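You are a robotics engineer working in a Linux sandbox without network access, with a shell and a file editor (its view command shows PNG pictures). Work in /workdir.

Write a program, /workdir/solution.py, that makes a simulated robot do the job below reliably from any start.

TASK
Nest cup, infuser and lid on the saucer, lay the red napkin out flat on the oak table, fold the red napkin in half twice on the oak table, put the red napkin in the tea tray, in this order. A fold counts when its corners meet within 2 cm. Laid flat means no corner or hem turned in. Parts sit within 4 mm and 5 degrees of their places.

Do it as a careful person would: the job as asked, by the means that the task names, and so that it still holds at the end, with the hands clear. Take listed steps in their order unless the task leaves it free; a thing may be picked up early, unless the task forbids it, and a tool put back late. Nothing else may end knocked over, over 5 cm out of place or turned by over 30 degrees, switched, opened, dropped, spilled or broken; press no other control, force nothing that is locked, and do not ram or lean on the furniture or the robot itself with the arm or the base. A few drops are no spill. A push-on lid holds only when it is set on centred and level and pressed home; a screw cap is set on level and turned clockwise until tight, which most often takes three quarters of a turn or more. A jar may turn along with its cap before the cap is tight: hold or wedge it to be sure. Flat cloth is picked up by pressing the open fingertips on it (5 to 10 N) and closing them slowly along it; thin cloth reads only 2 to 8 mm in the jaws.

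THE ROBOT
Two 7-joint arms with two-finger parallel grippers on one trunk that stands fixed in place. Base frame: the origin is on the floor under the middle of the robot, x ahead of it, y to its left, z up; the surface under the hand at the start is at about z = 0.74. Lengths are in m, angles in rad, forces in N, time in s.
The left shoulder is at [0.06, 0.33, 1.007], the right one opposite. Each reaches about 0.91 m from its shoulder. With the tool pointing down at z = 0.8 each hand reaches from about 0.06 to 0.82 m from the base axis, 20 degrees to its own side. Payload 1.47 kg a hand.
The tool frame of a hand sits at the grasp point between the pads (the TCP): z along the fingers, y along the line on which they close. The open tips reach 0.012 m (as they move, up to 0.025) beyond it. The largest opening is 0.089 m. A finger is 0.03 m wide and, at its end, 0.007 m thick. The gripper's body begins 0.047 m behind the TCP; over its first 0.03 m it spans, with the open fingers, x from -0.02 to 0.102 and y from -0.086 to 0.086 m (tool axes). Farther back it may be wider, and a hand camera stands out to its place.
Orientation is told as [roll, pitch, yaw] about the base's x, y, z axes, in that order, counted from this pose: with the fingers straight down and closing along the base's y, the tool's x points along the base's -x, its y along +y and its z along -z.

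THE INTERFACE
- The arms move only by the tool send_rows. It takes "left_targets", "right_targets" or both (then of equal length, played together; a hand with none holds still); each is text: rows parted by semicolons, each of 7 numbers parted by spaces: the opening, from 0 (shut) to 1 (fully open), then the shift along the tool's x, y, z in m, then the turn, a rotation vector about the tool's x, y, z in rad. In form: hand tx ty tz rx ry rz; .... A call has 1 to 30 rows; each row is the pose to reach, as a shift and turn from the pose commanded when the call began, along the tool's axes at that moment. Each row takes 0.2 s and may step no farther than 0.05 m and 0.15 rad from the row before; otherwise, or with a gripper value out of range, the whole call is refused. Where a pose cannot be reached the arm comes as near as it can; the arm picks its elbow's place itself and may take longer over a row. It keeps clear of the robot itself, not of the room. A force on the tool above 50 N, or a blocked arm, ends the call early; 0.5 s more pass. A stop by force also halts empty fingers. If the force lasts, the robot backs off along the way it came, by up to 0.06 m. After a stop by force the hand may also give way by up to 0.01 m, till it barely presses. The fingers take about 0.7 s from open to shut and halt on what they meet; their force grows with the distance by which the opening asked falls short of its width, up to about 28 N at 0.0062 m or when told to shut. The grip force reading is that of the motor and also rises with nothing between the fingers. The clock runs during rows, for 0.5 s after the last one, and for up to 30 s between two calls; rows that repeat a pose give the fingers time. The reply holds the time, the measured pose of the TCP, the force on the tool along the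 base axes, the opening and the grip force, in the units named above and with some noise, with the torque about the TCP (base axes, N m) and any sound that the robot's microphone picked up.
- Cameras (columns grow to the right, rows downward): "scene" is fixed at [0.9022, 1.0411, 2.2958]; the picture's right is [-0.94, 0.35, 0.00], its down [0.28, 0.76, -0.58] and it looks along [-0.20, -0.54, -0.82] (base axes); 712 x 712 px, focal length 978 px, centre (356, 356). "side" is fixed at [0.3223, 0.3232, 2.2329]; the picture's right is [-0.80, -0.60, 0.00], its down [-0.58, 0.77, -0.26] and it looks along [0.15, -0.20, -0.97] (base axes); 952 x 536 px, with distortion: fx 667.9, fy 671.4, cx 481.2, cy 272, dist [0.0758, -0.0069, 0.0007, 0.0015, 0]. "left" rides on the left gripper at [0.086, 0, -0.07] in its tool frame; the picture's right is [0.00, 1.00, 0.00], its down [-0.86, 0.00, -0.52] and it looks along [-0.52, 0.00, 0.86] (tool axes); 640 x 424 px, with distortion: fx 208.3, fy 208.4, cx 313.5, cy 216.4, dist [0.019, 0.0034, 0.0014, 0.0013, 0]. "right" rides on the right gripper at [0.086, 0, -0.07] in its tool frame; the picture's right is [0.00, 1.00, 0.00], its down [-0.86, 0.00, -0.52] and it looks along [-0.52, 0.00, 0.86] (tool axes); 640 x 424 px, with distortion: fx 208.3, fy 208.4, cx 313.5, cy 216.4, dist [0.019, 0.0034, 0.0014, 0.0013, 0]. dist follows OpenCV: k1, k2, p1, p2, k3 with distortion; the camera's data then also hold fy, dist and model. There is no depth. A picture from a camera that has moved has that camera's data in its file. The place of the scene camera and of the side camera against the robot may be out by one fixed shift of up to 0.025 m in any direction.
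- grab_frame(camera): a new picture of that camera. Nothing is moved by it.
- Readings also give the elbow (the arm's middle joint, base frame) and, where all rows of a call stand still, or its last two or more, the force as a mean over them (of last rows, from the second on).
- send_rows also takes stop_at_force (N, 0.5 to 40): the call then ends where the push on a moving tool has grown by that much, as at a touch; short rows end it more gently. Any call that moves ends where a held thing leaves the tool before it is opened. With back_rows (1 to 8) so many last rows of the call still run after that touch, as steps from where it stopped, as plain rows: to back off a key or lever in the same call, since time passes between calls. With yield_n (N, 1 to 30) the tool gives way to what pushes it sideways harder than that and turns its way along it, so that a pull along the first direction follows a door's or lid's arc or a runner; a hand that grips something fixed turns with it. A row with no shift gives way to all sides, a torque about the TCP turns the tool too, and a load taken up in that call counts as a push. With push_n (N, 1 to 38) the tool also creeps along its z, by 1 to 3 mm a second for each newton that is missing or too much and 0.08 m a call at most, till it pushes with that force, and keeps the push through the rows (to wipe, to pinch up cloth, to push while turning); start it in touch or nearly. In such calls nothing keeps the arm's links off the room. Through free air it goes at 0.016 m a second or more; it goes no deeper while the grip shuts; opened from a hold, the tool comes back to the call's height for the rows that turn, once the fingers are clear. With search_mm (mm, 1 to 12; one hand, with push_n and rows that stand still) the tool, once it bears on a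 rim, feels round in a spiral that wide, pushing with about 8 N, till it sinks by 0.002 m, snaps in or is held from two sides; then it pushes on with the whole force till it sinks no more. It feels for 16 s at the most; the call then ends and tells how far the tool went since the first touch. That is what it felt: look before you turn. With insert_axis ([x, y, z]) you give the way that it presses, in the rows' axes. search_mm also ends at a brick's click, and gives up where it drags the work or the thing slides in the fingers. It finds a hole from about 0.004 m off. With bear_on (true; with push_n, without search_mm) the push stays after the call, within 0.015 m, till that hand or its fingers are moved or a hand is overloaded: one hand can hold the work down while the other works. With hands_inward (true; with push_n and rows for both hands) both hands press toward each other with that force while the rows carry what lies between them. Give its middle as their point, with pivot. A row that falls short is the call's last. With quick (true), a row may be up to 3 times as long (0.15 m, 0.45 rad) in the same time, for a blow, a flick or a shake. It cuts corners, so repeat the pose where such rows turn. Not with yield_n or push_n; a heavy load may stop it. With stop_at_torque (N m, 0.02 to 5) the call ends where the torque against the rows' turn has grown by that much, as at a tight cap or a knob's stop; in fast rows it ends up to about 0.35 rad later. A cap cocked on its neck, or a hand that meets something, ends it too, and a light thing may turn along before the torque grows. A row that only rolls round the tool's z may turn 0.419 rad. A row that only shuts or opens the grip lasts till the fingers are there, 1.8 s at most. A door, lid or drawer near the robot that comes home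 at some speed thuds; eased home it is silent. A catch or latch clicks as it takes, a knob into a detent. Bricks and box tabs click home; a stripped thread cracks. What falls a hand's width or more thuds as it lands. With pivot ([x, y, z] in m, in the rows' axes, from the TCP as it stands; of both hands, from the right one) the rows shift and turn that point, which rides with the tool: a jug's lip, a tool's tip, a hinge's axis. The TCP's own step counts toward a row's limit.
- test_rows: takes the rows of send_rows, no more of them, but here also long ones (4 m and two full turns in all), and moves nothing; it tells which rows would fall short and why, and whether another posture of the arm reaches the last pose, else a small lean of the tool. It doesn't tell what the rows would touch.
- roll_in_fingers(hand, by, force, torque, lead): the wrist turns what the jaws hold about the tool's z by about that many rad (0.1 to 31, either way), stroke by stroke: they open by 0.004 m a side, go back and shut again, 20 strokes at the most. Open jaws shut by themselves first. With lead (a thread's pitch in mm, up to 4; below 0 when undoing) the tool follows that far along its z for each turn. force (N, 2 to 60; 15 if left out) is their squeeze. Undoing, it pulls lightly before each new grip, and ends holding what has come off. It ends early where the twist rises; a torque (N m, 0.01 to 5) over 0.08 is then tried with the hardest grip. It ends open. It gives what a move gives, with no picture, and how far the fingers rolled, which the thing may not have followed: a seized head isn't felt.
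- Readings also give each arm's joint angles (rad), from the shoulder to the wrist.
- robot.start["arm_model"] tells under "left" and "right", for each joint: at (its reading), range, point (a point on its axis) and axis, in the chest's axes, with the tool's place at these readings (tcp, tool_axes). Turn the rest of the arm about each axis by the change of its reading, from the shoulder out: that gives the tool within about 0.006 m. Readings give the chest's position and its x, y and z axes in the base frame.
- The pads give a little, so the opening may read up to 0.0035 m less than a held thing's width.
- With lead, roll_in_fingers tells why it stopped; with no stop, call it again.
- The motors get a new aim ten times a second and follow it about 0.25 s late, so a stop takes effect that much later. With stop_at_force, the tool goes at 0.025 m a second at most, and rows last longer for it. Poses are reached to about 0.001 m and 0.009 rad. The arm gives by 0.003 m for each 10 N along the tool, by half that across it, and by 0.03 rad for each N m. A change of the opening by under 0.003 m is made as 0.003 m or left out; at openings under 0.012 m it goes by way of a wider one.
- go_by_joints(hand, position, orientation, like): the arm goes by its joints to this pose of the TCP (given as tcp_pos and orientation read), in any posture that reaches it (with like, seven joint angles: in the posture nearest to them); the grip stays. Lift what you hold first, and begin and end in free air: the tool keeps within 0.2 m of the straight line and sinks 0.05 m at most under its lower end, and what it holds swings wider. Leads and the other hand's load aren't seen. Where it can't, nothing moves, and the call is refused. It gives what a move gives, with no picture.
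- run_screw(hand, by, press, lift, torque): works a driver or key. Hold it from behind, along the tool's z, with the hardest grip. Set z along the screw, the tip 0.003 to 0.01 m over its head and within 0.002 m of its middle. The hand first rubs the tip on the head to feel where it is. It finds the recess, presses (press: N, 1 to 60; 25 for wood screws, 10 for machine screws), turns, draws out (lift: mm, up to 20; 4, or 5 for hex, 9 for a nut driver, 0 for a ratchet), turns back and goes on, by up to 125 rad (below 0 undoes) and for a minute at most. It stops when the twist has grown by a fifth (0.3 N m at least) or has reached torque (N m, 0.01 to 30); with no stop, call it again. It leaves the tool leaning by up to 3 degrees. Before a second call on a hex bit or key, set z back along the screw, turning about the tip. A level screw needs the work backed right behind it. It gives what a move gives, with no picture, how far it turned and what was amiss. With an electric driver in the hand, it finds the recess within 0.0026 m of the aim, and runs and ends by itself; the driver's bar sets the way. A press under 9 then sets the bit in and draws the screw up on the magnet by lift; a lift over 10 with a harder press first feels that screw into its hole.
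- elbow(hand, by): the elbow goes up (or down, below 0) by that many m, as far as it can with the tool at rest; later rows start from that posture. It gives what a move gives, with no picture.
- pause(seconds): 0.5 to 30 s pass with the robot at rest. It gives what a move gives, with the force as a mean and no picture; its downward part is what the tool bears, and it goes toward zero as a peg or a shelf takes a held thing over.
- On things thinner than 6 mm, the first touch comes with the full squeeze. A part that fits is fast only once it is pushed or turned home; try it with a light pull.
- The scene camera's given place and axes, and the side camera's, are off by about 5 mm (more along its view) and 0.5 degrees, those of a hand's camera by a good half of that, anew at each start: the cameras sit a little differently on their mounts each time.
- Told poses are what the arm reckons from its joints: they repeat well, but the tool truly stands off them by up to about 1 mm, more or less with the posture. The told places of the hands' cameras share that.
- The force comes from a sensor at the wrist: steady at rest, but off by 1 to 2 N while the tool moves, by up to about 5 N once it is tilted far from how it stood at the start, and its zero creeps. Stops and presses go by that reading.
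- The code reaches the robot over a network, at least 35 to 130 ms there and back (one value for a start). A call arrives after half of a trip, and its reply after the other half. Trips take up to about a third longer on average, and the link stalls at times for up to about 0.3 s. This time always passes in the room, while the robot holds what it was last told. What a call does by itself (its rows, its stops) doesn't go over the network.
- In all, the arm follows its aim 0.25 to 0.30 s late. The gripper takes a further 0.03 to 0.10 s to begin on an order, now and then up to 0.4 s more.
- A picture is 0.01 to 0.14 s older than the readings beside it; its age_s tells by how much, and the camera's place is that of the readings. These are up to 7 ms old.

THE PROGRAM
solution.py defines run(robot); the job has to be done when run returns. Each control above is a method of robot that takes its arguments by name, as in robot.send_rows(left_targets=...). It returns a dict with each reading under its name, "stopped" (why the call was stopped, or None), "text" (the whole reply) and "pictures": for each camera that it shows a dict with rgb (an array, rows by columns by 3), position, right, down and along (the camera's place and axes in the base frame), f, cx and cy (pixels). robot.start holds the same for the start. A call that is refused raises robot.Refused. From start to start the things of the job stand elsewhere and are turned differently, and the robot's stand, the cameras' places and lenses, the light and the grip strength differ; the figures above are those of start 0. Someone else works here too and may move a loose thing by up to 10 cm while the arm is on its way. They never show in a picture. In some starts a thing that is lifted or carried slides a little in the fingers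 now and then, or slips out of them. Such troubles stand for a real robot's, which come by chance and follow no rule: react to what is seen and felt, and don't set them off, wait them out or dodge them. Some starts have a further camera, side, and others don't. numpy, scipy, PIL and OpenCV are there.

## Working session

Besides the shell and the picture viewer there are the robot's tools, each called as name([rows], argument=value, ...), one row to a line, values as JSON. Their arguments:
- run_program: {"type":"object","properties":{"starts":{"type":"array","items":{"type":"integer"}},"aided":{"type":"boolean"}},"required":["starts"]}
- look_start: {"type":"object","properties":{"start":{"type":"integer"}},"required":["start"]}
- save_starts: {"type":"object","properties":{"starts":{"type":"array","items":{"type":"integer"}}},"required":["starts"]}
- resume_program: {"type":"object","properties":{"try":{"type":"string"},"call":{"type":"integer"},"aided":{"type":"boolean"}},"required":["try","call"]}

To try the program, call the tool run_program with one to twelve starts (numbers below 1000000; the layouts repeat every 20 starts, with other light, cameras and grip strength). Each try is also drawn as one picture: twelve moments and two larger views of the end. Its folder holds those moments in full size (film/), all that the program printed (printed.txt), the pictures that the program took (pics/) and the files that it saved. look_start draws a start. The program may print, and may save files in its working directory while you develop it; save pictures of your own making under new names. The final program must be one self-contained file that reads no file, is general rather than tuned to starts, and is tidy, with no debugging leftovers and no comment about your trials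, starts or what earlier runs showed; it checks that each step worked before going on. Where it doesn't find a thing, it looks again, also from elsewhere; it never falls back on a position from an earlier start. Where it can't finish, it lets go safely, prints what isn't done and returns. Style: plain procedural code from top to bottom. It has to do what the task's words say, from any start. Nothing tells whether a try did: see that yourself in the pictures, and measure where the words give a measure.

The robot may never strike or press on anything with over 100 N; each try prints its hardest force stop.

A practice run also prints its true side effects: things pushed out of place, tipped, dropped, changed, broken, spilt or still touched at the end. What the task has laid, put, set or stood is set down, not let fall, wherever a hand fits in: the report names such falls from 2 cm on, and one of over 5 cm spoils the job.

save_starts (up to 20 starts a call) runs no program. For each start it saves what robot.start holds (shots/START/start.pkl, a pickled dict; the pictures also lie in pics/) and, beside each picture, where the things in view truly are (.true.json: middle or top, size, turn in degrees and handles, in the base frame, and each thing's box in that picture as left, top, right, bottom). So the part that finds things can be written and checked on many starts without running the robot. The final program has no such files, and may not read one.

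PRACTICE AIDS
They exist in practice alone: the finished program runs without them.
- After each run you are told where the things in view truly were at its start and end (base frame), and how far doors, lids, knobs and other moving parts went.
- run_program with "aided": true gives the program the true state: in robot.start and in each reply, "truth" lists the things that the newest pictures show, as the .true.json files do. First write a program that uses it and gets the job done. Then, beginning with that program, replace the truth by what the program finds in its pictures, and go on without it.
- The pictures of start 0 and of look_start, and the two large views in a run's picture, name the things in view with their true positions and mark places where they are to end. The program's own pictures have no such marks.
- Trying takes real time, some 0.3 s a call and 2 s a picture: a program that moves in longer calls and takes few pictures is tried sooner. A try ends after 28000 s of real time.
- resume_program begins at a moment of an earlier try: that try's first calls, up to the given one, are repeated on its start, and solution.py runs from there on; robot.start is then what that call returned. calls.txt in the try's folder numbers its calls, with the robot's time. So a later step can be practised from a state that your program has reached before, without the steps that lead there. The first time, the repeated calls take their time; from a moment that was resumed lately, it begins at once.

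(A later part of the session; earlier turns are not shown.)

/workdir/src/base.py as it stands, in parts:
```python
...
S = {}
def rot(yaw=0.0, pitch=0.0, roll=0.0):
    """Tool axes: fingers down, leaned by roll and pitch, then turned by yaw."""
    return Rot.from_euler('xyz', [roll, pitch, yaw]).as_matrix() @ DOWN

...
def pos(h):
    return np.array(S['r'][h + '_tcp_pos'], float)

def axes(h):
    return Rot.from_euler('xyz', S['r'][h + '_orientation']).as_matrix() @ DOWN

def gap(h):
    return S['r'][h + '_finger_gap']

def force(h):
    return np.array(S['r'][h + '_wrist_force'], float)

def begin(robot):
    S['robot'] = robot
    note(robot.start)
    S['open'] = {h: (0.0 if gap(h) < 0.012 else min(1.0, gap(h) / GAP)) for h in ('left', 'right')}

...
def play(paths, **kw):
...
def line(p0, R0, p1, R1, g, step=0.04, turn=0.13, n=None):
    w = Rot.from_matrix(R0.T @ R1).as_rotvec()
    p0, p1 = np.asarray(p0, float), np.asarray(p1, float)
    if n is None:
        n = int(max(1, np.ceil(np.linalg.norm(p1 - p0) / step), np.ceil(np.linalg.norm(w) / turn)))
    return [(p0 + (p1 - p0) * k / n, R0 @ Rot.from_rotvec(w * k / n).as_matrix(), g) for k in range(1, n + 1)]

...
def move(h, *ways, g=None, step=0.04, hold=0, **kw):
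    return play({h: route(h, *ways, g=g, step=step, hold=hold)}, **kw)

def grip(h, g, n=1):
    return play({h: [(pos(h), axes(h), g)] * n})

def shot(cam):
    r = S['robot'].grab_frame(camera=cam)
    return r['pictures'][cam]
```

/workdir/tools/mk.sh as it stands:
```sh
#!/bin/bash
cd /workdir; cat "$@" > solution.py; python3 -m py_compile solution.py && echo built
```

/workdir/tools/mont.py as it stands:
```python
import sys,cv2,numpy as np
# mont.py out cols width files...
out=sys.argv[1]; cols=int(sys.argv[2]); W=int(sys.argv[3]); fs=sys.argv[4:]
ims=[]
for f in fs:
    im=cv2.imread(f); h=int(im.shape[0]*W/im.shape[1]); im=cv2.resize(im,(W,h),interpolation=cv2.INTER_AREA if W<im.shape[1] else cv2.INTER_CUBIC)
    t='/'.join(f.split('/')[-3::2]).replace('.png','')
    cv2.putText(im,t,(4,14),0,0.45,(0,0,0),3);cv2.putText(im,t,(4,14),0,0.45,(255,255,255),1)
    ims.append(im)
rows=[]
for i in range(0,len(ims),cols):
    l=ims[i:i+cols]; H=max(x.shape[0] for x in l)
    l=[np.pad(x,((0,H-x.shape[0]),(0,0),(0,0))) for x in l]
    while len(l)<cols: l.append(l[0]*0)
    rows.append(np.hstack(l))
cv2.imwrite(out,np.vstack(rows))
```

```bash
cd /workdir; D=$(ls -d runs/* | tail -1); grep -v -e '^right_' -e '^left_' -e '^chest' $D/printed.txt; ls $D/pics | grep png
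```

```text
above t 2.8 real 2 [0.4997 0.1997 0.775 ] [0.0, 0.0, 0.0] F [-0.1  0.  -0.1] gap 0.0888 0.1 None
touch 1.00 t 6.2 real 5 [0.4999 0.1996 0.7522] [0.0, 0.0, 0.0] F [-0.1 -0.1  0.2] gap 0.0888 0.4 stopped in row 14 (left hand): the force on the tool changed by as much as was asked; the commanded pose now lies on the row's line, as far along as the tool got
above t 7.7 real 7 [0.4998 0.2001 0.7752] [0.0, 0.0, 0.0] F [ 0.1 -0.2 -0.1] gap 0.0621 0.1 None
touch 0.70 t 10.2 real 8 [0.5002 0.1996 0.7607] [0.0, 0.0, 0.0] F [0.  0.2 0.2] gap 0.0621 0.1 stopped in row 10 (left hand): the force on the tool changed by as much as was asked; the commanded pose now lies on the row's line, as far along as the tool got
above t 11.7 real 9 [0.5001 0.2006 0.7745] [0.0, 0.002, 0.0] F [ 0.  -0.2 -0.4] gap 0.0449 0.1 None
touch 0.50 t 13.9 real 11 [0.5001 0.1997 0.7636] [0.0, 0.002, 0.0] F [ 0.1  0.  -0.3] gap 0.0449 0.1 stopped in row 8 (left hand): the force on the tool changed by as much as was asked; the commanded pose now lies on the row's line, as far along as the tool got
above t 15.5 real 12 [0.4994 0.2005 0.7748] [0.0, 0.002, 0.0] F [ 0.2 -0.1 -0.3] gap 0.0265 0.0 None
touch 0.30 t 17.6 real 13 [0.5006 0.2001 0.7654] [0.0, 0.002, 0.0] F [-0.3  0.   0. ] gap 0.0265 0.0 stopped in row 7 (left hand): the force on the tool changed by as much as was asked; the commanded pose now lies on the row's line, as far along as the tool got
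above t 19.0 real 14 [0.4993 0.2001 0.7745] [-0.004, -0.005, 0.0] F [-0.2  0.1 -0.4] gap 0.0131 0.0 None
touch 0.15 t 20.9 real 15 [0.5002 0.2001 0.7654] [-0.004, -0.005, 0.0] F [0.  0.1 0.4] gap 0.0131 0.0 stopped in row 7 (left hand): the force on the tool changed by as much as was asked; the commanded pose now lies on the row's line, as far along as the tool got
above t 22.4 real 16 [0.4996 0.2    0.7748] [0.0, 0.003, 0.0] F [ 0.   0.3 -0.3] gap 0.0 20.5 None
touch 0.00 t 24.5 real 17 [0.4999 0.2003 0.7643] [0.0, 0.003, 0.0] F [-0.3  0.4  0.4] gap 0.0 20.8 stopped in row 7 (left hand): the force on the tool changed by as much as was asked; the commanded pose now lies on the row's line, as far along as the tool got
touch t 30.3 real 27 [0.6823 0.2996 0.7655] [0.003, -0.005, 0.0] F [ 0.3 -0.1  0.6] gap 0.04 0.0 stopped in row 11 (left hand): the force on the tool changed by as much as was asked; the commanded pose now lies on the row's line, as far along as the tool got
pinched t 34.6 real 37 [0.6836 0.299  0.7659] [0.003, -0.01, -0.002] F [-0.9 -0.3  6.6] gap 0.0016 22.1 None
time: 34.6
left joints allow a turn about the tool's z of: [0.349, -6.283]
lift t 36.2 real 42 [0.6827 0.2998 0.81  ] [0.005, -0.007, -0.002] F [-0.4  0.  -0.6] gap 0.0012 20.8 None
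   NAP [[0.748, 0.464, 0.741], [0.803, 0.397, 0.743], [0.673, 0.303, 0.769], [0.595, 0.492, 0.741]] 0.33 0.798 [0.71, 0.424, 0.759]
lift t 41.0 real 57 [0.5513 0.2213 1.2498] [-0.002, -0.005, 0.002] F [ 0.2 -0.1 -0.4] gap 0.0012 20.6 None
   NAP [[0.611, 0.274, 0.822], [0.569, 0.156, 0.961], [0.546, 0.231, 1.203], [0.565, 0.234, 0.952]] 0.11 1.234 [0.585, 0.227, 1.03]
look t 43.7 real 65 [ 0.4995 -0.2001  1.0497] [1.002, -0.002, -0.002] F [3.1 0.7 3.5] gap 0.0888 0.0 None
   NAP [[0.616, 0.274, 0.822], [0.561, 0.157, 0.961], [0.545, 0.231, 1.203], [0.568, 0.235, 0.952]] 0.11 1.234 [0.587, 0.228, 1.03]
000_left.png
000_right.png
000_scene.png
000_side.png
019_left.png
023_left.png
026_left.png
027_scene.png
029_left.png
030_scene.png
032_right.png
033_side.png
```

```bash
cd /workdir; P=runs/003_start0/pics; python3 tools/mont.py view/m.png 3 640 $P/019_left.png $P/023_left.png $P/026_left.png $P/029_left.png $P/032_right.png $P/033_side.png $P/027_scene.png $P/030_scene.png
```

```text
(no output)
```

View /workdir/view/m.png

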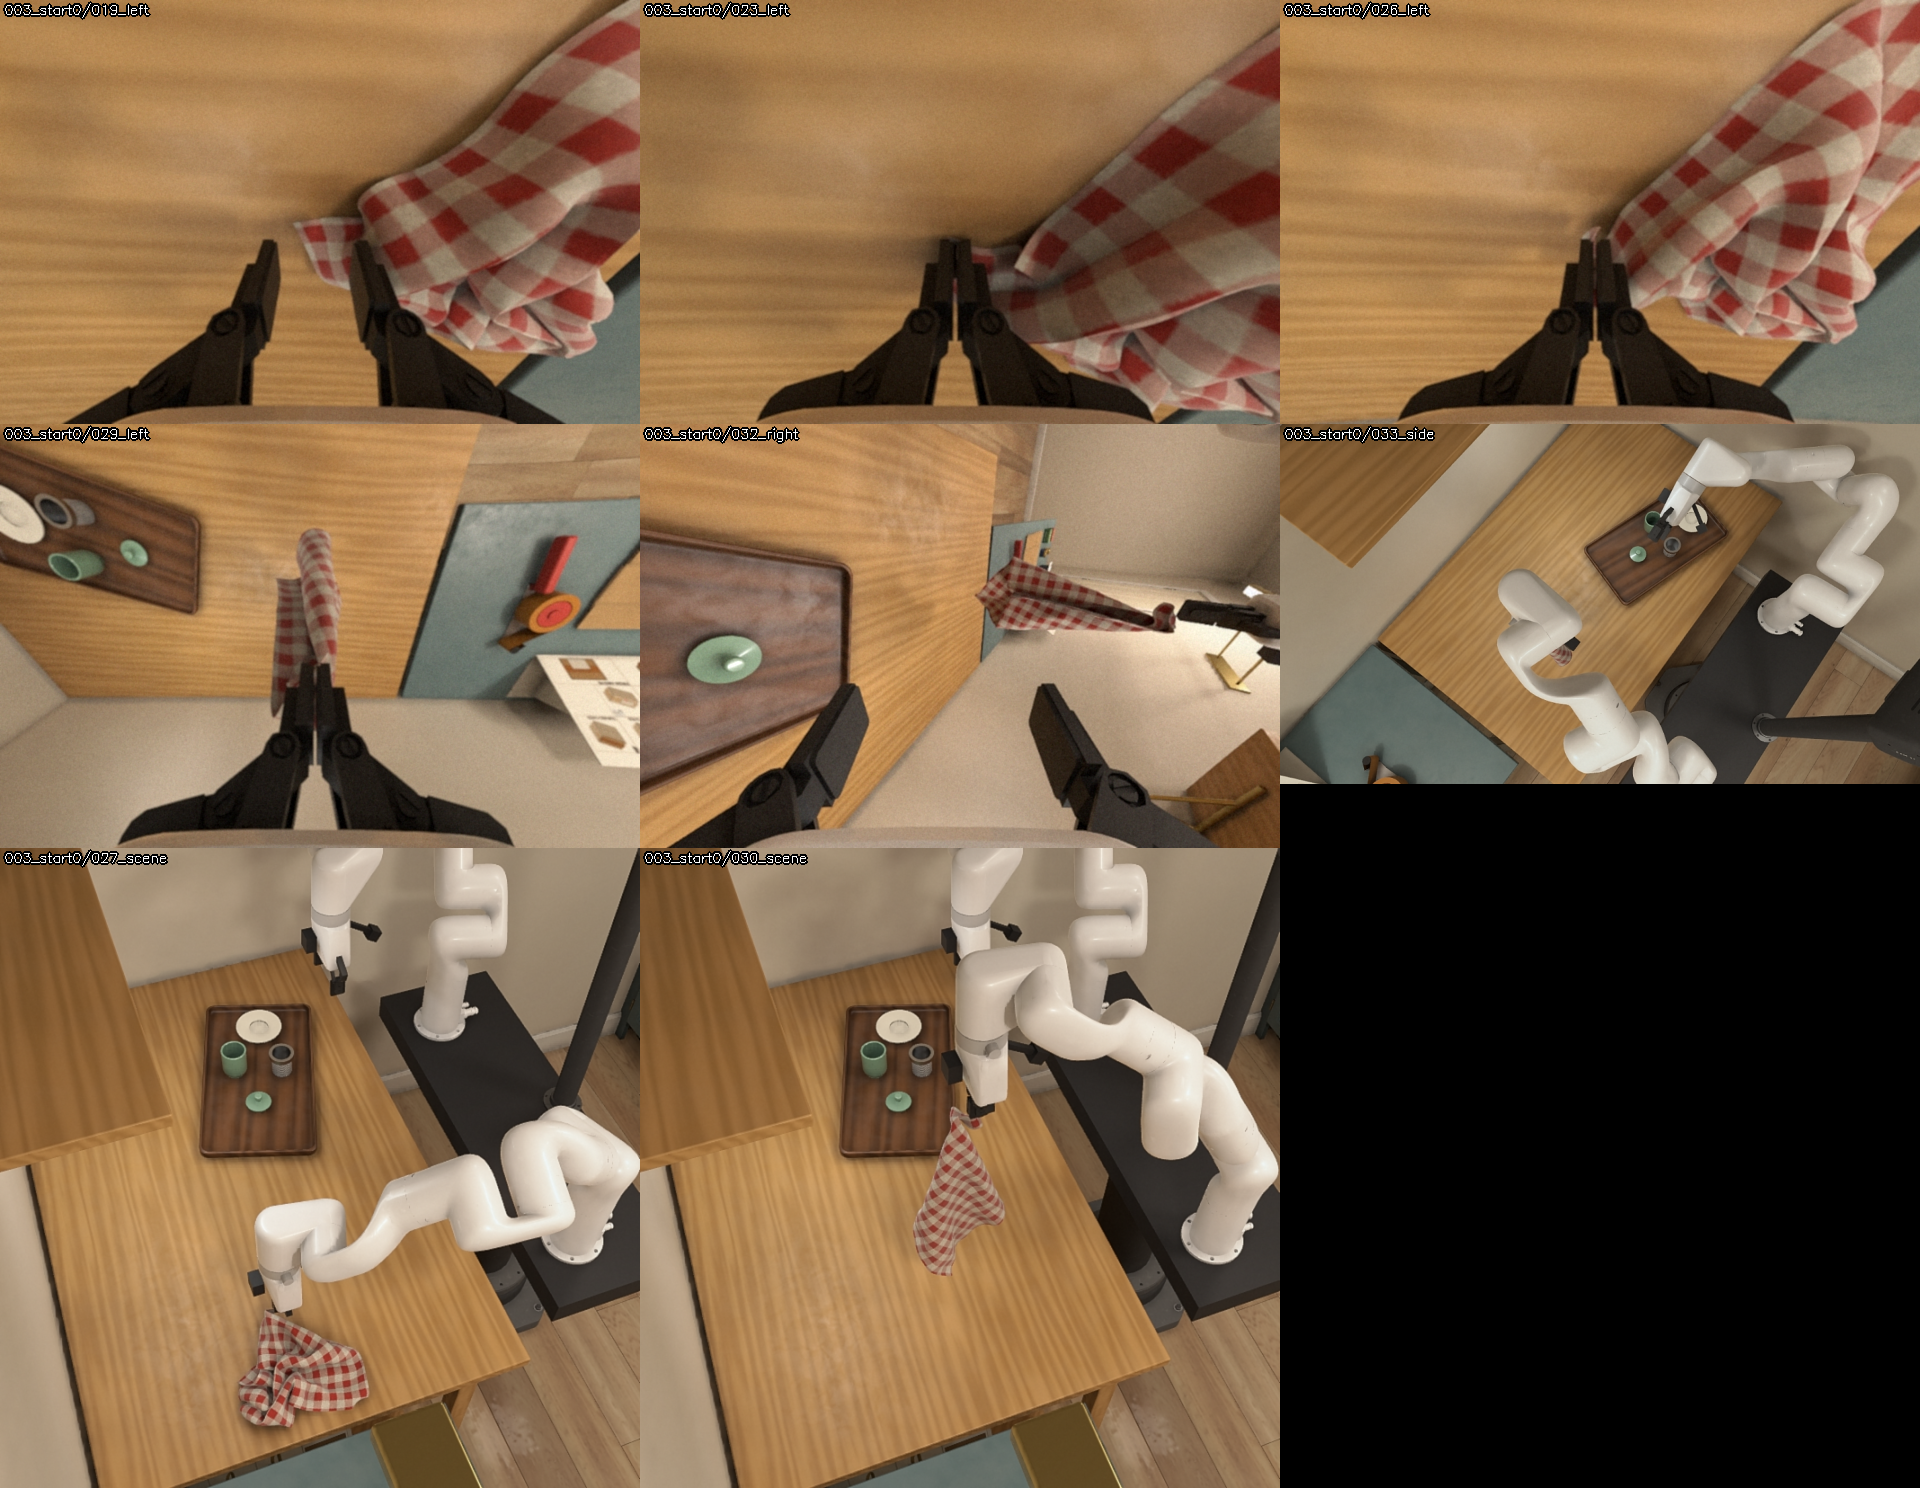

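```bash
cd /workdir; python3 -c "
import cv2,numpy as np
a=cv2.imread('runs/003_start0/pics/032_right.png')[100:260,320:640]
b=cv2.imread('runs/003_start0/pics/030_scene.png')[230:490,260:440]
a=cv2.resize(a,None,fx=4,fy=4,interpolation=cv2.INTER_CUBIC); b=cv2.resize(b,(443,640),interpolation=cv2.INTER_CUBIC)
cv2.imwrite('view/m.png',np.hstack([a,b]))"
```

```text
(no output)
```

View /workdir/view/m.png

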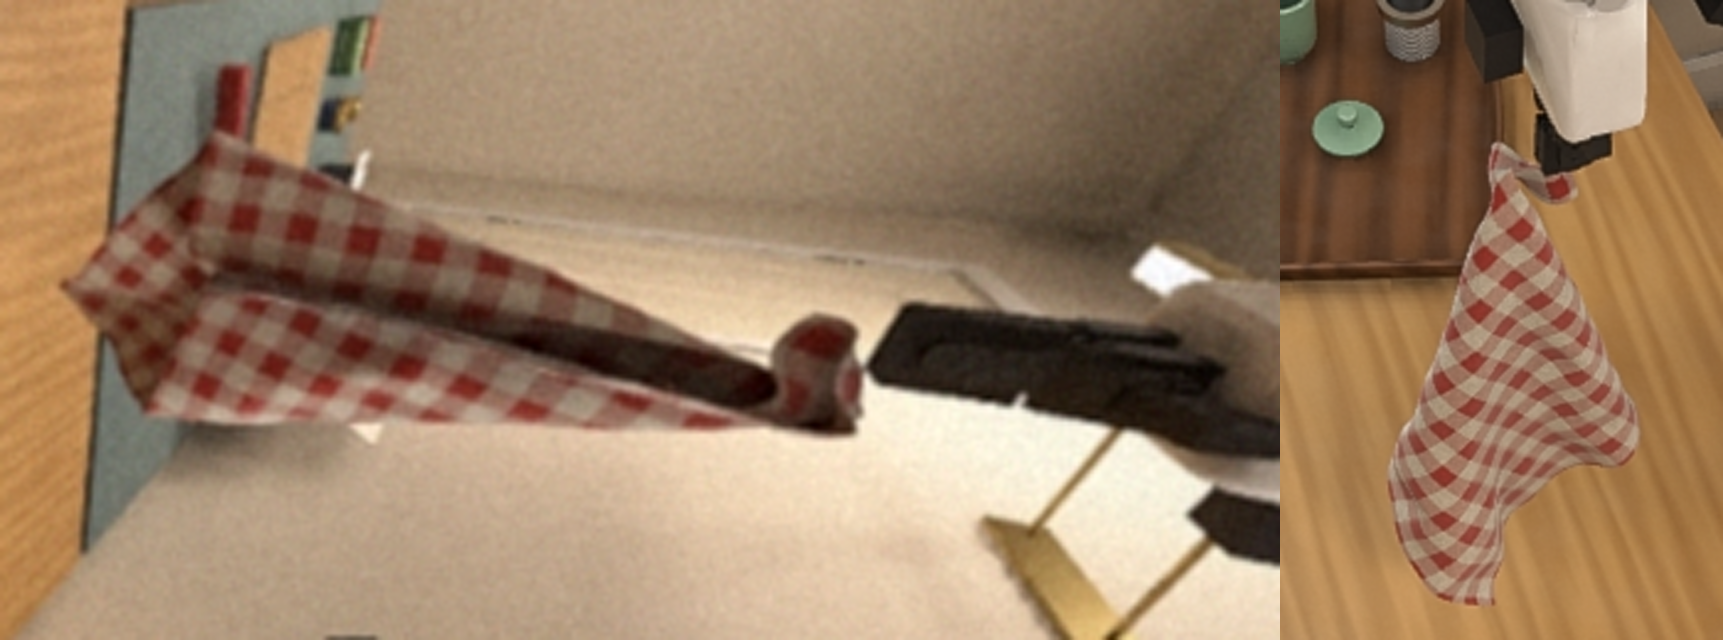

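View /workdir/runs/003_start0/film.png

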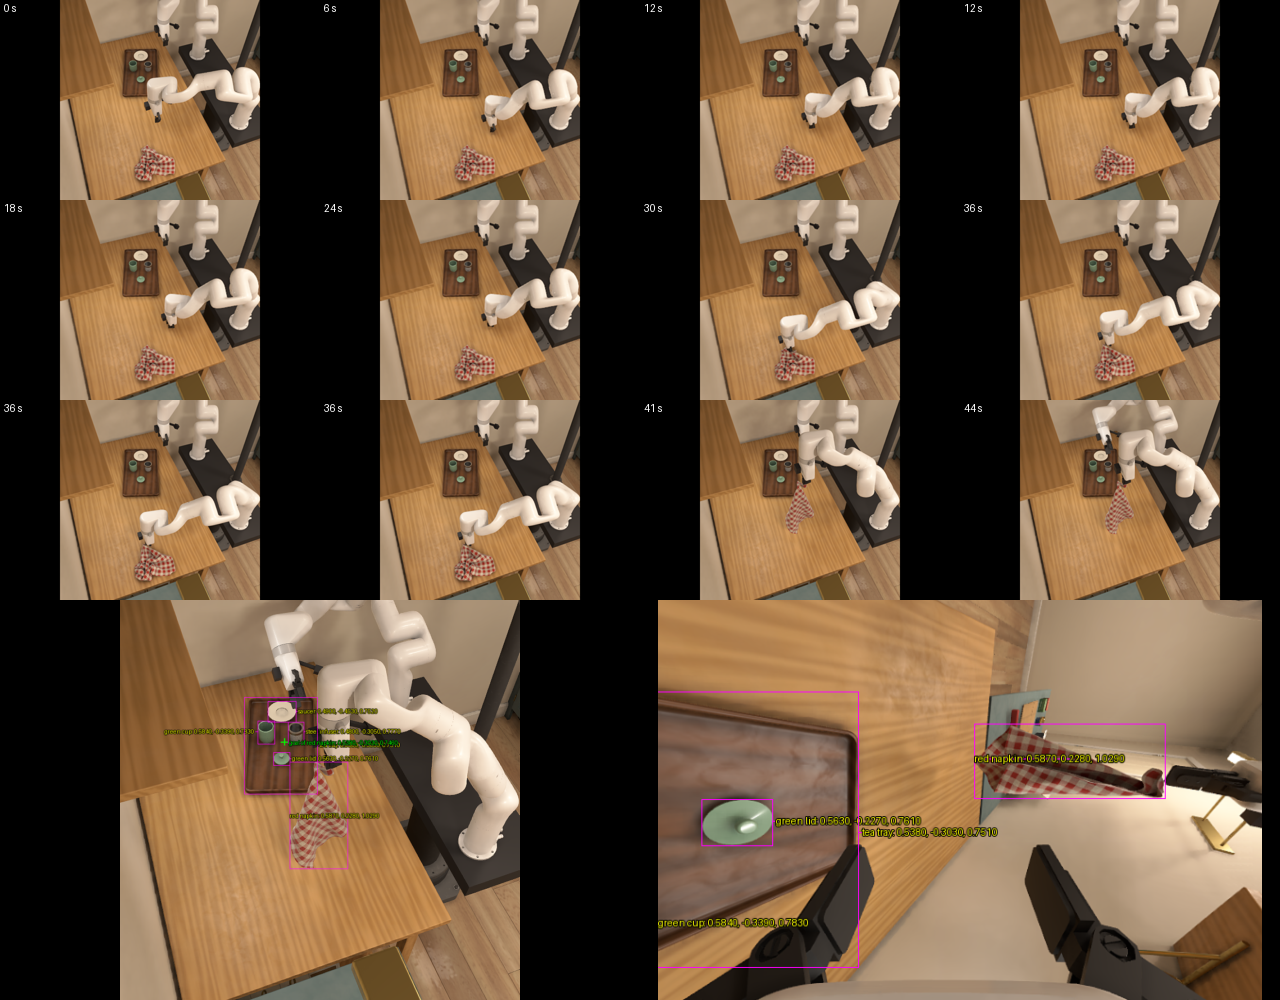

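```bash
cd /workdir; cat > exp/util.py <<'E'
T0 = time.time()
np.set_printoptions(precision=4, suppress=True, linewidth=200)
def nap(cam='scene', tag=''):
    r = S['robot'].grab_frame(camera=cam)
    for t in r.get('truth', []):
        if 'napkin' in t['name']:
            print('   NAP', tag, t.get('own_corners'), t.get('lies_open'), t.get('top_z'), t.get('centre'), {k: v for k, v in t.items() if k not in ('own_corners', 'lies_open', 'top_z', 'centre', 'name', 'corners', 'box')})
            return t
def st(tag, h):
    r = S['r']
    print(tag, h, 't', r['time'], 'real %.0f' % (time.time() - T0), pos(h), r[h + '_orientation'], 'F', force(h), 'gap', gap(h), r[h + '_gripper_force'], (r['stopped'] or '')[:90])
def frame(z, y):
    z = np.array(z, float); z /= np.linalg.norm(z)
    y = np.array(y, float); y -= z * (y @ z); y /= np.linalg.norm(y)
    return np.column_stack([np.cross(y, z), y, z])
def both(l, r, step=0.04, hold=0, **kw):
    ways = {'left': l, 'right': r}
    out = {h: [] for h in ways}
    cur = {h: (pos(h), axes(h)) for h in ways}
    for i in range(len(l)):
        tg = {h: (w[i] if isinstance(w[i], tuple) else (w[i], cur[h][1])) for h, w in ways.items()}
        n = max(len(line(*cur[h], *tg[h], 0, step)) for h in ways)
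        for h in ways:
            out[h] += line(*cur[h], *tg[h], S['open'][h], n=n)
            cur[h] = (np.array(tg[h][0], float), tg[h][1])
    for h in ways: out[h] += [out[h][-1]] * hold
    return play(out, **kw)
def pinch(h, xy, R, g=0.45, push=7):
    move(h, (np.array([xy[0], xy[1], 0.80]), R), g=g)
    move(h, np.array([xy[0], xy[1], 0.775]))
    move(h, np.array([xy[0], xy[1], 0.75]), step=0.004, stop_at_force=3)
    st('touch', h)
    p, R = pos(h), axes(h)
    play({h: [(p, R, g)] * 3 + [(p, R, a) for a in np.linspace(g, 0, 10)[1:]] + [(p, R, 0)] * 1}, push_n=push)
    st('pinched', h)
A = np.array
E
cat > exp/e3.py <<'E'
def run(robot):
    begin(robot)
    t = nap()
    c = A(t['own_corners'][1])
    z = A([0.3, 0.8, -0.5]); z /= np.linalg.norm(z)
    R = frame(z, [-0.8, 0.3, 0]) 
    R = frame(z, [0.8, -0.3, 0]) 
    print(R)
    move('right', (c - z * 0.12, R), g=0.6)
    st('pre', 'right'); shot('right')
    move('right', (c - z * 0.003, R), step=0.02)
    st('at', 'right'); shot('right')
    grip('right', 0.0, 2)
    st('shut', 'right'); shot('right'); nap()
    both([(A([0.58, 0.42, 1.12]), rot(0, -0.3))], [(A([0.58, 0.17, 1.10]), R)], step=0.025)
    st('spread', 'right'); st('spread', 'left'); nap()
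    shot('right'); shot('left')
E
tools/mk.sh src/base.py exp/util.py exp/e3.py
```

```text
built
```

resume_program(try="003_start0", call=27, aided=true)

```text
start 0: the program ran to its end; ended at 55 s after 12 calls; force stops 0; side effects: napkin is still touched; picture: runs/004_start0/film.png
truly, at the start (base frame, m): green cup middle [0.584, -0.339, 0.783], turned -108.0 degrees; steel infuser middle [0.48, -0.305, 0.777], turned -108.0 degrees; green lid middle [0.563, -0.227, 0.761], turned -108.0 degrees; red napkin middle [0.708, 0.429, 0.758], its own corners [[0.748, 0.464, 0.741], [0.803, 0.397, 0.744], [0.682, 0.284, 0.741], [0.596, 0.501, 0.741]], 32% lying open; oak table top [0.674, -0.085, 0.74], turned 90.0 degrees; tea tray top [0.538, -0.303, 0.746], turned 72.0 degrees; tea tray middle [0.538, -0.303, 0.751], turned 72.0 degrees; saucer middle [0.49, -0.453, 0.752], turned -108.0 degrees
truly, at the end (base frame, m): green cup middle [0.584, -0.339, 0.783], turned -108.0 degrees; steel infuser middle [0.48, -0.305, 0.777], turned -108.0 degrees; green lid middle [0.563, -0.227, 0.761], turned -108.0 degrees; red napkin middle [0.6, 0.311, 0.971], its own corners [[0.613, 0.178, 0.802], [0.579, 0.171, 1.1], [0.589, 0.439, 1.08], [0.592, 0.409, 0.832]], 12% lying open; oak table top [0.674, -0.085, 0.74], turned 90.0 degrees; tea tray top [0.538, -0.303, 0.746], turned 72.0 degrees
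   NAP  [[0.616, 0.275, 0.822], [0.561, 0.157, 0.961], [0.545, 0.231, 1.203], [0.568, 0.235, 0.952]] 0.11 1.234 [0.587, 0.228, 1.029] {}
[[ 0.1773  0.9363  0.303 ]
 [ 0.4729 -0.3511  0.8081]
 [ 0.8631 -0.     -0.5051]]
pre right t 47.5 real 65 [0.5249 0.0591 1.0214] [0.0, 1.04, -1.927] F [2.8 0.4 2.9] gap 0.0529 0.0 
at right t 49.6 real 71 [0.5602 0.1558 0.9626] [-0.009, 1.041, -1.936] F [3.  0.9 3.2] gap 0.0529 0.1 
shut right t 51.8 real 76 [0.5597 0.1557 0.9623] [-0.009, 1.041, -1.937] F [2.6 0.8 3.1] gap 0.0016 27.7 
   NAP  [[0.614, 0.276, 0.822], [0.56, 0.157, 0.962], [0.545, 0.231, 1.203], [0.568, 0.234, 0.952]] 0.11 1.234 [0.587, 0.228, 1.029] {}
spread right t 55.0 real 87 [0.5791 0.1705 1.1009] [0.009, 1.04, -1.922] F [2.5 1.2 3. ] gap 0.0016 28.0 
spread left t 55.0 real 87 [0.5808 0.4197 1.1223] [0.002, -0.293, -0.004] F [ 0.6  0.2 -0.9] gap 0.0007 20.0 
   NAP  [[0.613, 0.187, 0.801], [0.579, 0.171, 1.1], [0.589, 0.439, 1.08], [0.623, 0.416, 0.83]] 0.13 1.127 [0.604, 0.312, 0.971] {}
```

```bash
cd /workdir; D=$(ls -d runs/* | tail -1); python3 tools/mont.py view/m.png 3 600 $(ls $D/pics/*.png | grep -v /000_); ls $D/pics | grep png; tail -3 $D/calls.txt
```

```text
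035_side.png
036_scene.png
038_right.png
041_right.png
043_right.png
044_scene.png
046_scene.png
047_right.png
048_left.png
37 55.1 s grab_frame
38 55.2 s grab_frame
39 55.4 s grab_frame
```

View /workdir/view/m.png

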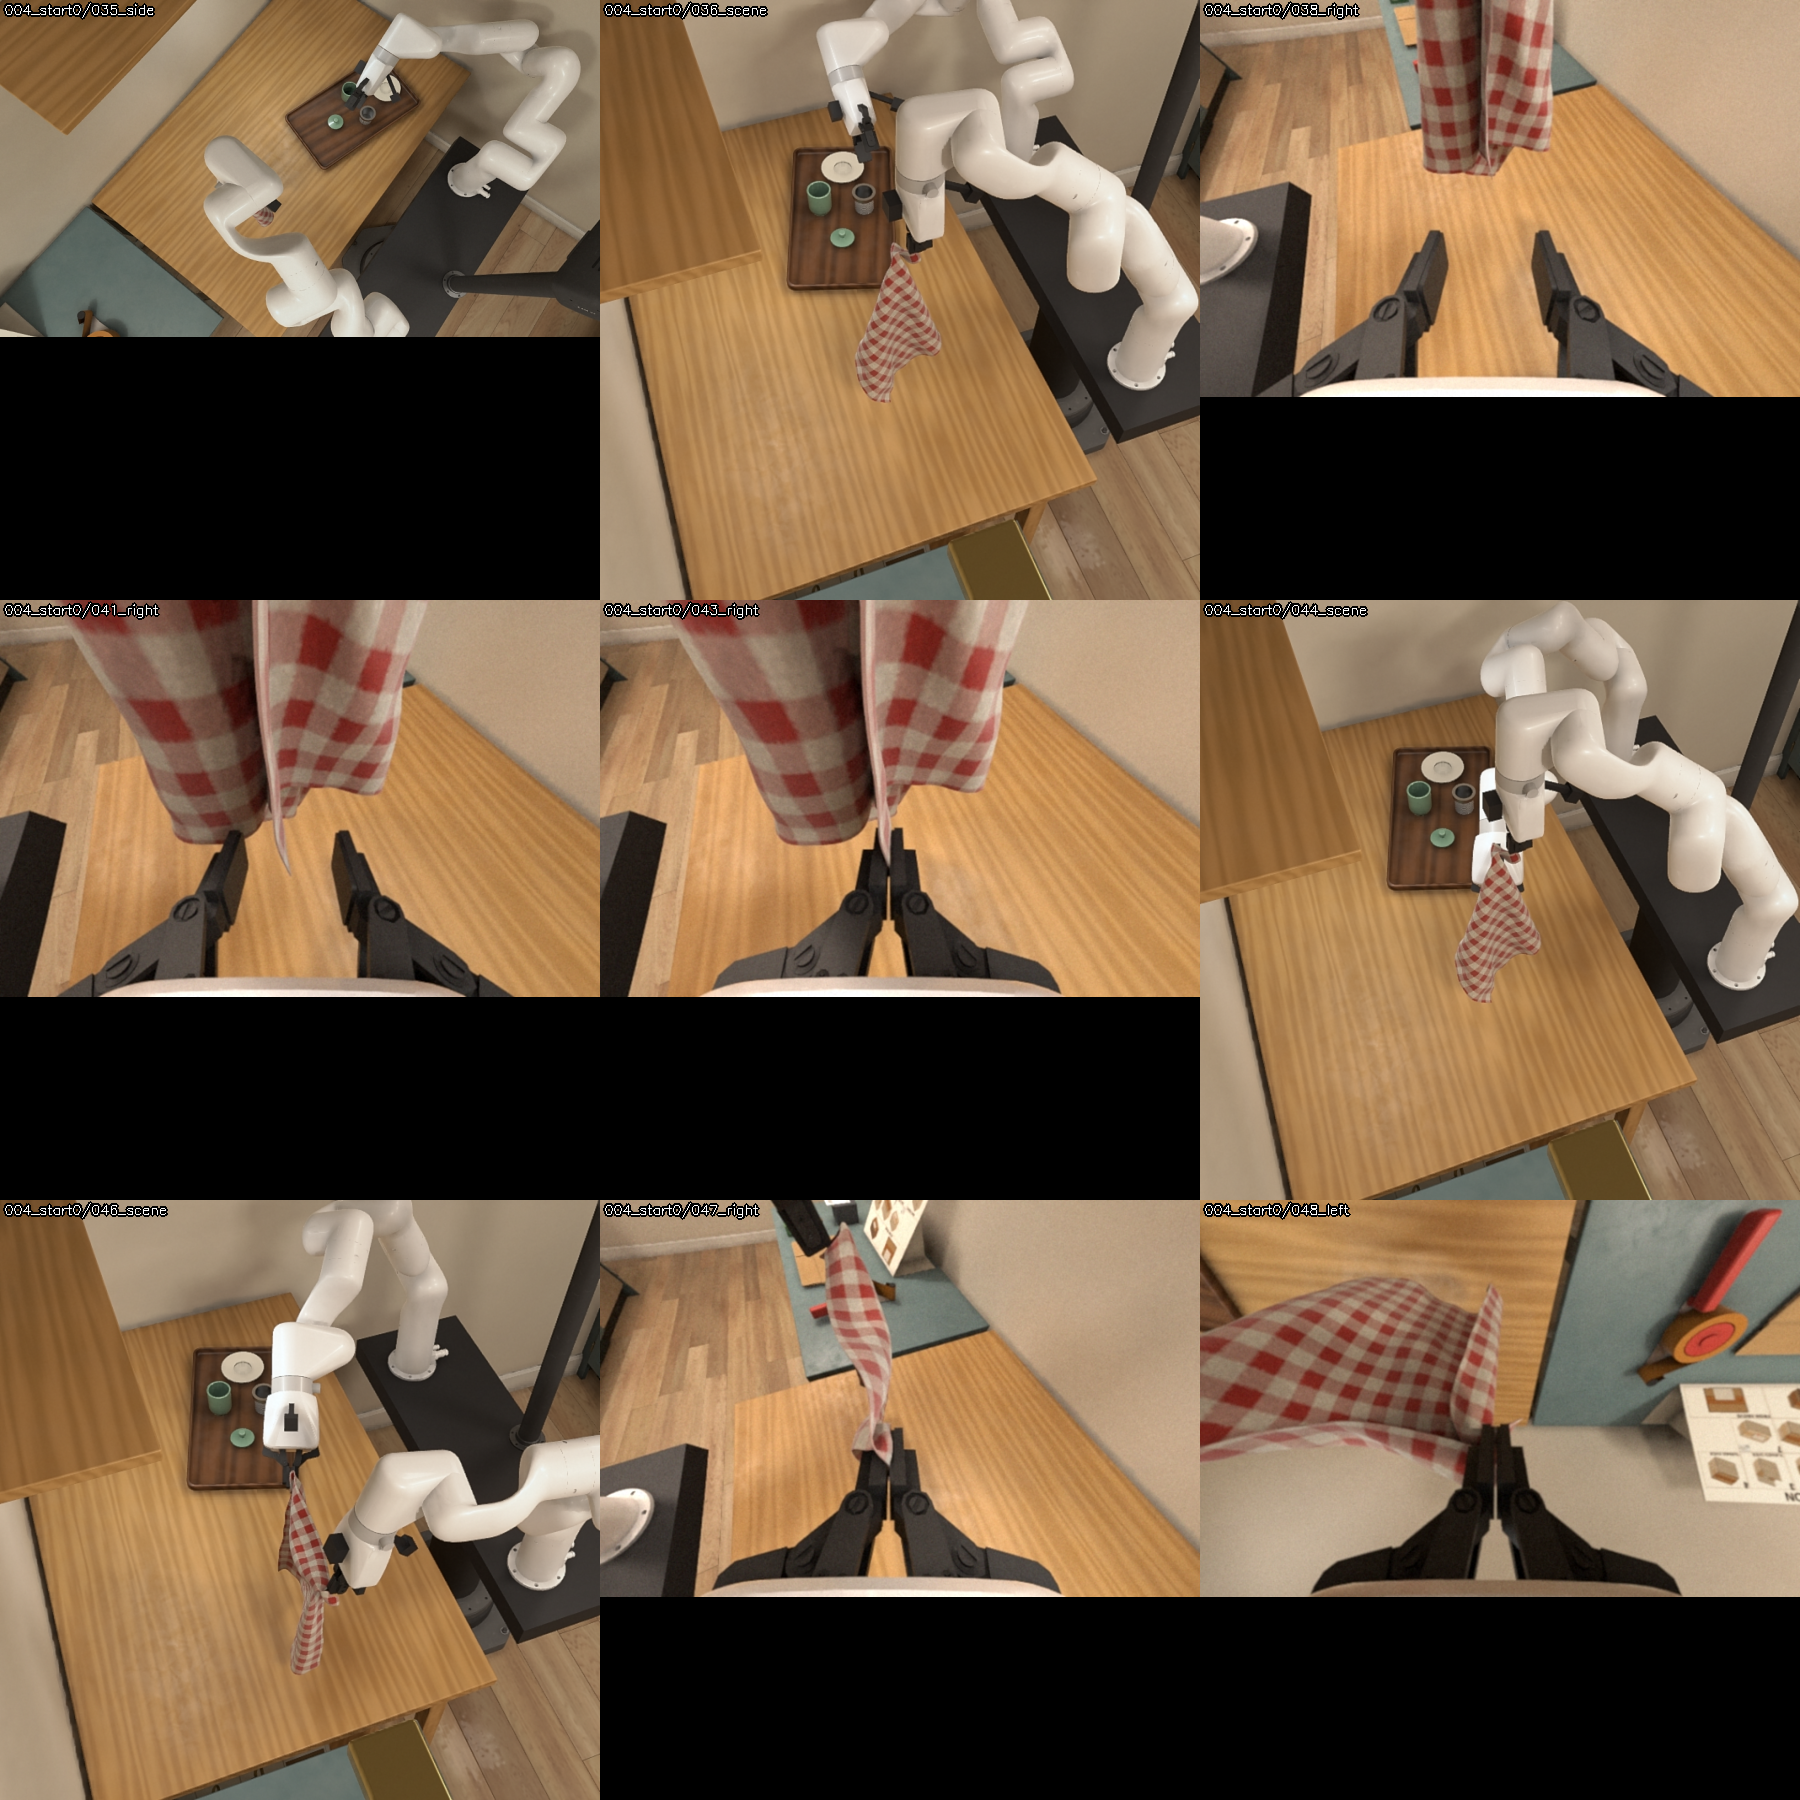

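```bash
cd /workdir; cat > exp/e4.py <<'E'
def run(robot):
    begin(robot)
    Rr = axes('right'); Rl = axes('left')
    both([(A([0.62, 0.44, 1.10]), Rl)], [(A([0.62, 0.16, 1.08]), Rr)], step=0.02)
    st('spread', 'right'); st('spread', 'left'); nap()
    both([A([0.66, 0.44, 1.05]), A([0.40, 0.44, 0.80]), (A([0.33, 0.44, 0.775]), rot())], [A([0.66, 0.16, 1.03]), A([0.40, 0.16, 0.80]), A([0.33, 0.16, 0.785])], step=0.025)
    st('laid', 'right'); st('laid', 'left'); nap()
    play({h: [(pos(h), axes(h), 0.4)] * 2 for h in ('left', 'right')})
    nap()
    both([A([0.31, 0.46, 0.82]), (A([0.45, 0.32, 1.0]), rot())], [A([0.31, 0.13, 0.82]), A([0.35, -0.1, 1.0])])
    nap(); grip('left', 1.0); shot('left')
E
tools/mk.sh src/base.py exp/util.py exp/e4.py; cat > tools/last.sh <<'E'
#!/bin/bash
# montage of the newest run's pictures
cd /workdir; D=$(ls -d runs/* | tail -1); python3 tools/mont.py view/m.png ${1:-4} ${2:-450} $(ls $D/pics/*.png | grep -v /000_ | tail -n ${3:-16}); tail -1 $D/calls.txt; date
E
chmod +x tools/last.sh
```

```text
built
```

resume_program(try="004_start0", call=39, aided=true)

```text
start 0: the program ran to its end; ended at 69 s after 10 calls; force stops 0; side effects: none; picture: runs/005_start0/film.png
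truly, at the start (base frame, m): green cup middle [0.584, -0.339, 0.783], turned -108.0 degrees; steel infuser middle [0.48, -0.305, 0.777], turned -108.0 degrees; green lid middle [0.563, -0.227, 0.761], turned -108.0 degrees; red napkin middle [0.708, 0.429, 0.758], its own corners [[0.748, 0.464, 0.741], [0.803, 0.397, 0.744], [0.682, 0.284, 0.741], [0.596, 0.501, 0.741]], 32% lying open; oak table top [0.674, -0.085, 0.74], turned 90.0 degrees; tea tray top [0.538, -0.303, 0.746], turned 72.0 degrees; tea tray middle [0.538, -0.303, 0.751], turned 72.0 degrees; saucer middle [0.49, -0.453, 0.752], turned -108.0 degrees
truly, at the end (base frame, m): green cup middle [0.584, -0.339, 0.783], turned -108.0 degrees; steel infuser middle [0.48, -0.305, 0.777], turned -108.0 degrees; green lid middle [0.563, -0.227, 0.761], turned -108.0 degrees; red napkin middle [0.466, 0.293, 0.742], its own corners [[0.545, 0.114, 0.741], [0.342, 0.225, 0.741], [0.338, 0.471, 0.741], [0.642, 0.405, 0.741]], 91% lying open; oak table top [0.674, -0.085, 0.74], turned 90.0 degrees; tea tray top [0.538, -0.303, 0.746], turned 72.0 degrees; tea tray middle [0.538, -0.303, 0.751], turned 72.0 degrees
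spread right t 57.4 real 32 [0.6198 0.1602 1.0801] [0.009, 1.038, -1.922] F [2.7 1.6 3.2] gap 0.0016 27.7 
spread left t 57.4 real 32 [0.6212 0.44   1.1   ] [0.002, -0.293, -0.005] F [ 0.5 -0.5 -0.5] gap 0.0012 20.2 
   NAP  [[0.617, 0.175, 0.78], [0.62, 0.162, 1.081], [0.633, 0.46, 1.056], [0.644, 0.431, 0.81]] 0.09 1.108 [0.641, 0.32, 0.954] {}
laid right t 63.2 real 46 [0.3307 0.161  0.7852] [0.008, 1.038, -1.923] F [2.9 1.5 2.8] gap 0.0016 28.1 
laid left t 63.2 real 46 [0.3309 0.44   0.7742] [0.005, -0.005, -0.003] F [ 0.  -0.2  0.4] gap 0.0007 20.0 
   NAP  [[0.545, 0.114, 0.741], [0.331, 0.164, 0.79], [0.341, 0.466, 0.746], [0.642, 0.405, 0.741]] 0.83 0.813 [0.469, 0.292, 0.749] {}
   NAP  [[0.545, 0.114, 0.741], [0.342, 0.224, 0.741], [0.338, 0.471, 0.741], [0.642, 0.405, 0.741]] 0.91 0.766 [0.466, 0.293, 0.742] {}
   NAP  [[0.545, 0.114, 0.741], [0.342, 0.225, 0.741], [0.338, 0.471, 0.741], [0.642, 0.405, 0.741]] 0.91 0.765 [0.466, 0.293, 0.742] {}
```

```bash
cd /workdir; tools/last.sh 3 560 5
```

```text
49 69.3 s grab_frame
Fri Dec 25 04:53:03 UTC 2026
```

View /workdir/view/m.png

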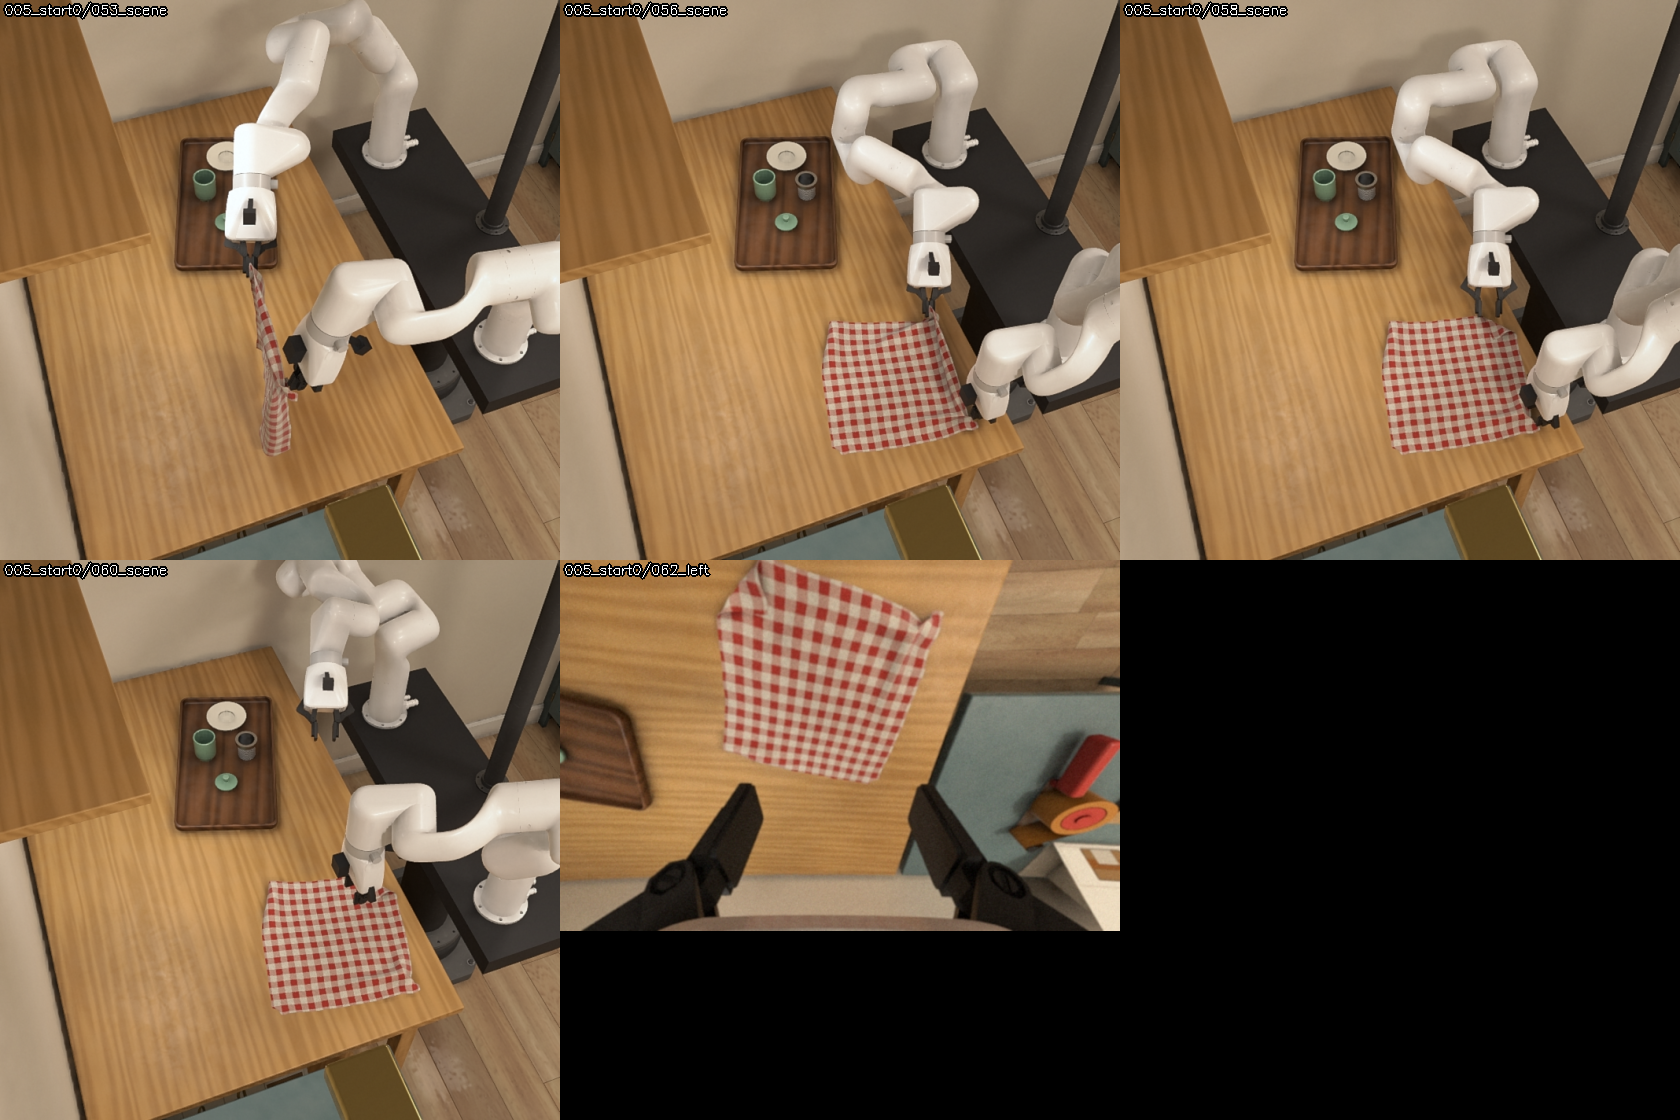

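```bash
cd /workdir; cat > src/cam.py <<'E'

def project(pic, pts):
    """Pixels of points given in the base frame, and their depth."""
    d = np.asarray(pts, float) - pic['position']
    z = d @ pic['along']
    zs = np.maximum(z, 1e-3)
    x, y = d @ pic['right'] / zs, d @ pic['down'] / zs
    k1, k2, p1, p2, k3 = pic.get('dist', np.zeros(5))
    r2 = np.minimum(x * x + y * y, 9.0)
    k = 1 + r2 * (k1 + r2 * (k2 + r2 * k3))
    u = (x * k + 2 * p1 * x * y + p2 * (r2 + 2 * x * x)) * pic['f'] + pic['cx']
    v = (y * k + p1 * (r2 + 2 * y * y) + 2 * p2 * x * y) * pic.get('fy', pic['f']) + pic['cy']
    return np.stack([u, v], -1), z

def topview(pic, x0, y0, nx, ny, res, z):
    X, Y = np.meshgrid(x0 + res * np.arange(nx), y0 + res * np.arange(ny), indexing='ij')
    uv, d = project(pic, np.stack([X, Y, np.full_like(X, z)], -1))
    uv = uv.astype(np.float32)
    uv[d < 0.01] = -10
    return cv2.remap(pic['rgb'], uv[..., 0], uv[..., 1], cv2.INTER_LINEAR)
E
cat > tools/pl.py <<'E'
import json,cv2,numpy as np
def load(f):
    p=json.load(open(f.replace('.png','.json')))
    p={k:(np.array(v,float) if isinstance(v,list) else v) for k,v in p.items()}
    p['rgb']=cv2.imread(f)[:,:,::-1].copy()
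    return p
E
cat > tools/top.py <<'E'
import sys; sys.path.insert(0,'/workdir/tools')
from pl import *
exec(open('/workdir/src/cam.py').read())
# top.py cols size files : top views x .2-.8 (down), y 0-.6 (right)
cols=int(sys.argv[1]); W=int(sys.argv[2]); ims=[]
for f in sys.argv[3:]:
    t=topview(load(f),0.2,0.0,W,W,0.6/W,0.741)[:,:,::-1].copy()
    for k in range(1,6):
        cv2.line(t,(k*W//6,0),(k*W//6,6),(255,255,255),1);cv2.line(t,(0,k*W//6),(6,k*W//6),(255,255,255),1)
    cv2.putText(t,'/'.join(f.split('/')[-3::2]),(8,20),0,0.45,(255,255,255),1)
    ims.append(t)
while len(ims)%cols: ims.append(ims[0]*0)
cv2.imwrite('/workdir/view/m.png',np.vstack([np.hstack(ims[i:i+cols]) for i in range(0,len(ims),cols)]))
E
python3 tools/top.py 2 800 runs/005_start0/pics/062_left.png runs/005_start0/pics/060_scene.png
```

```text
(no output)
```

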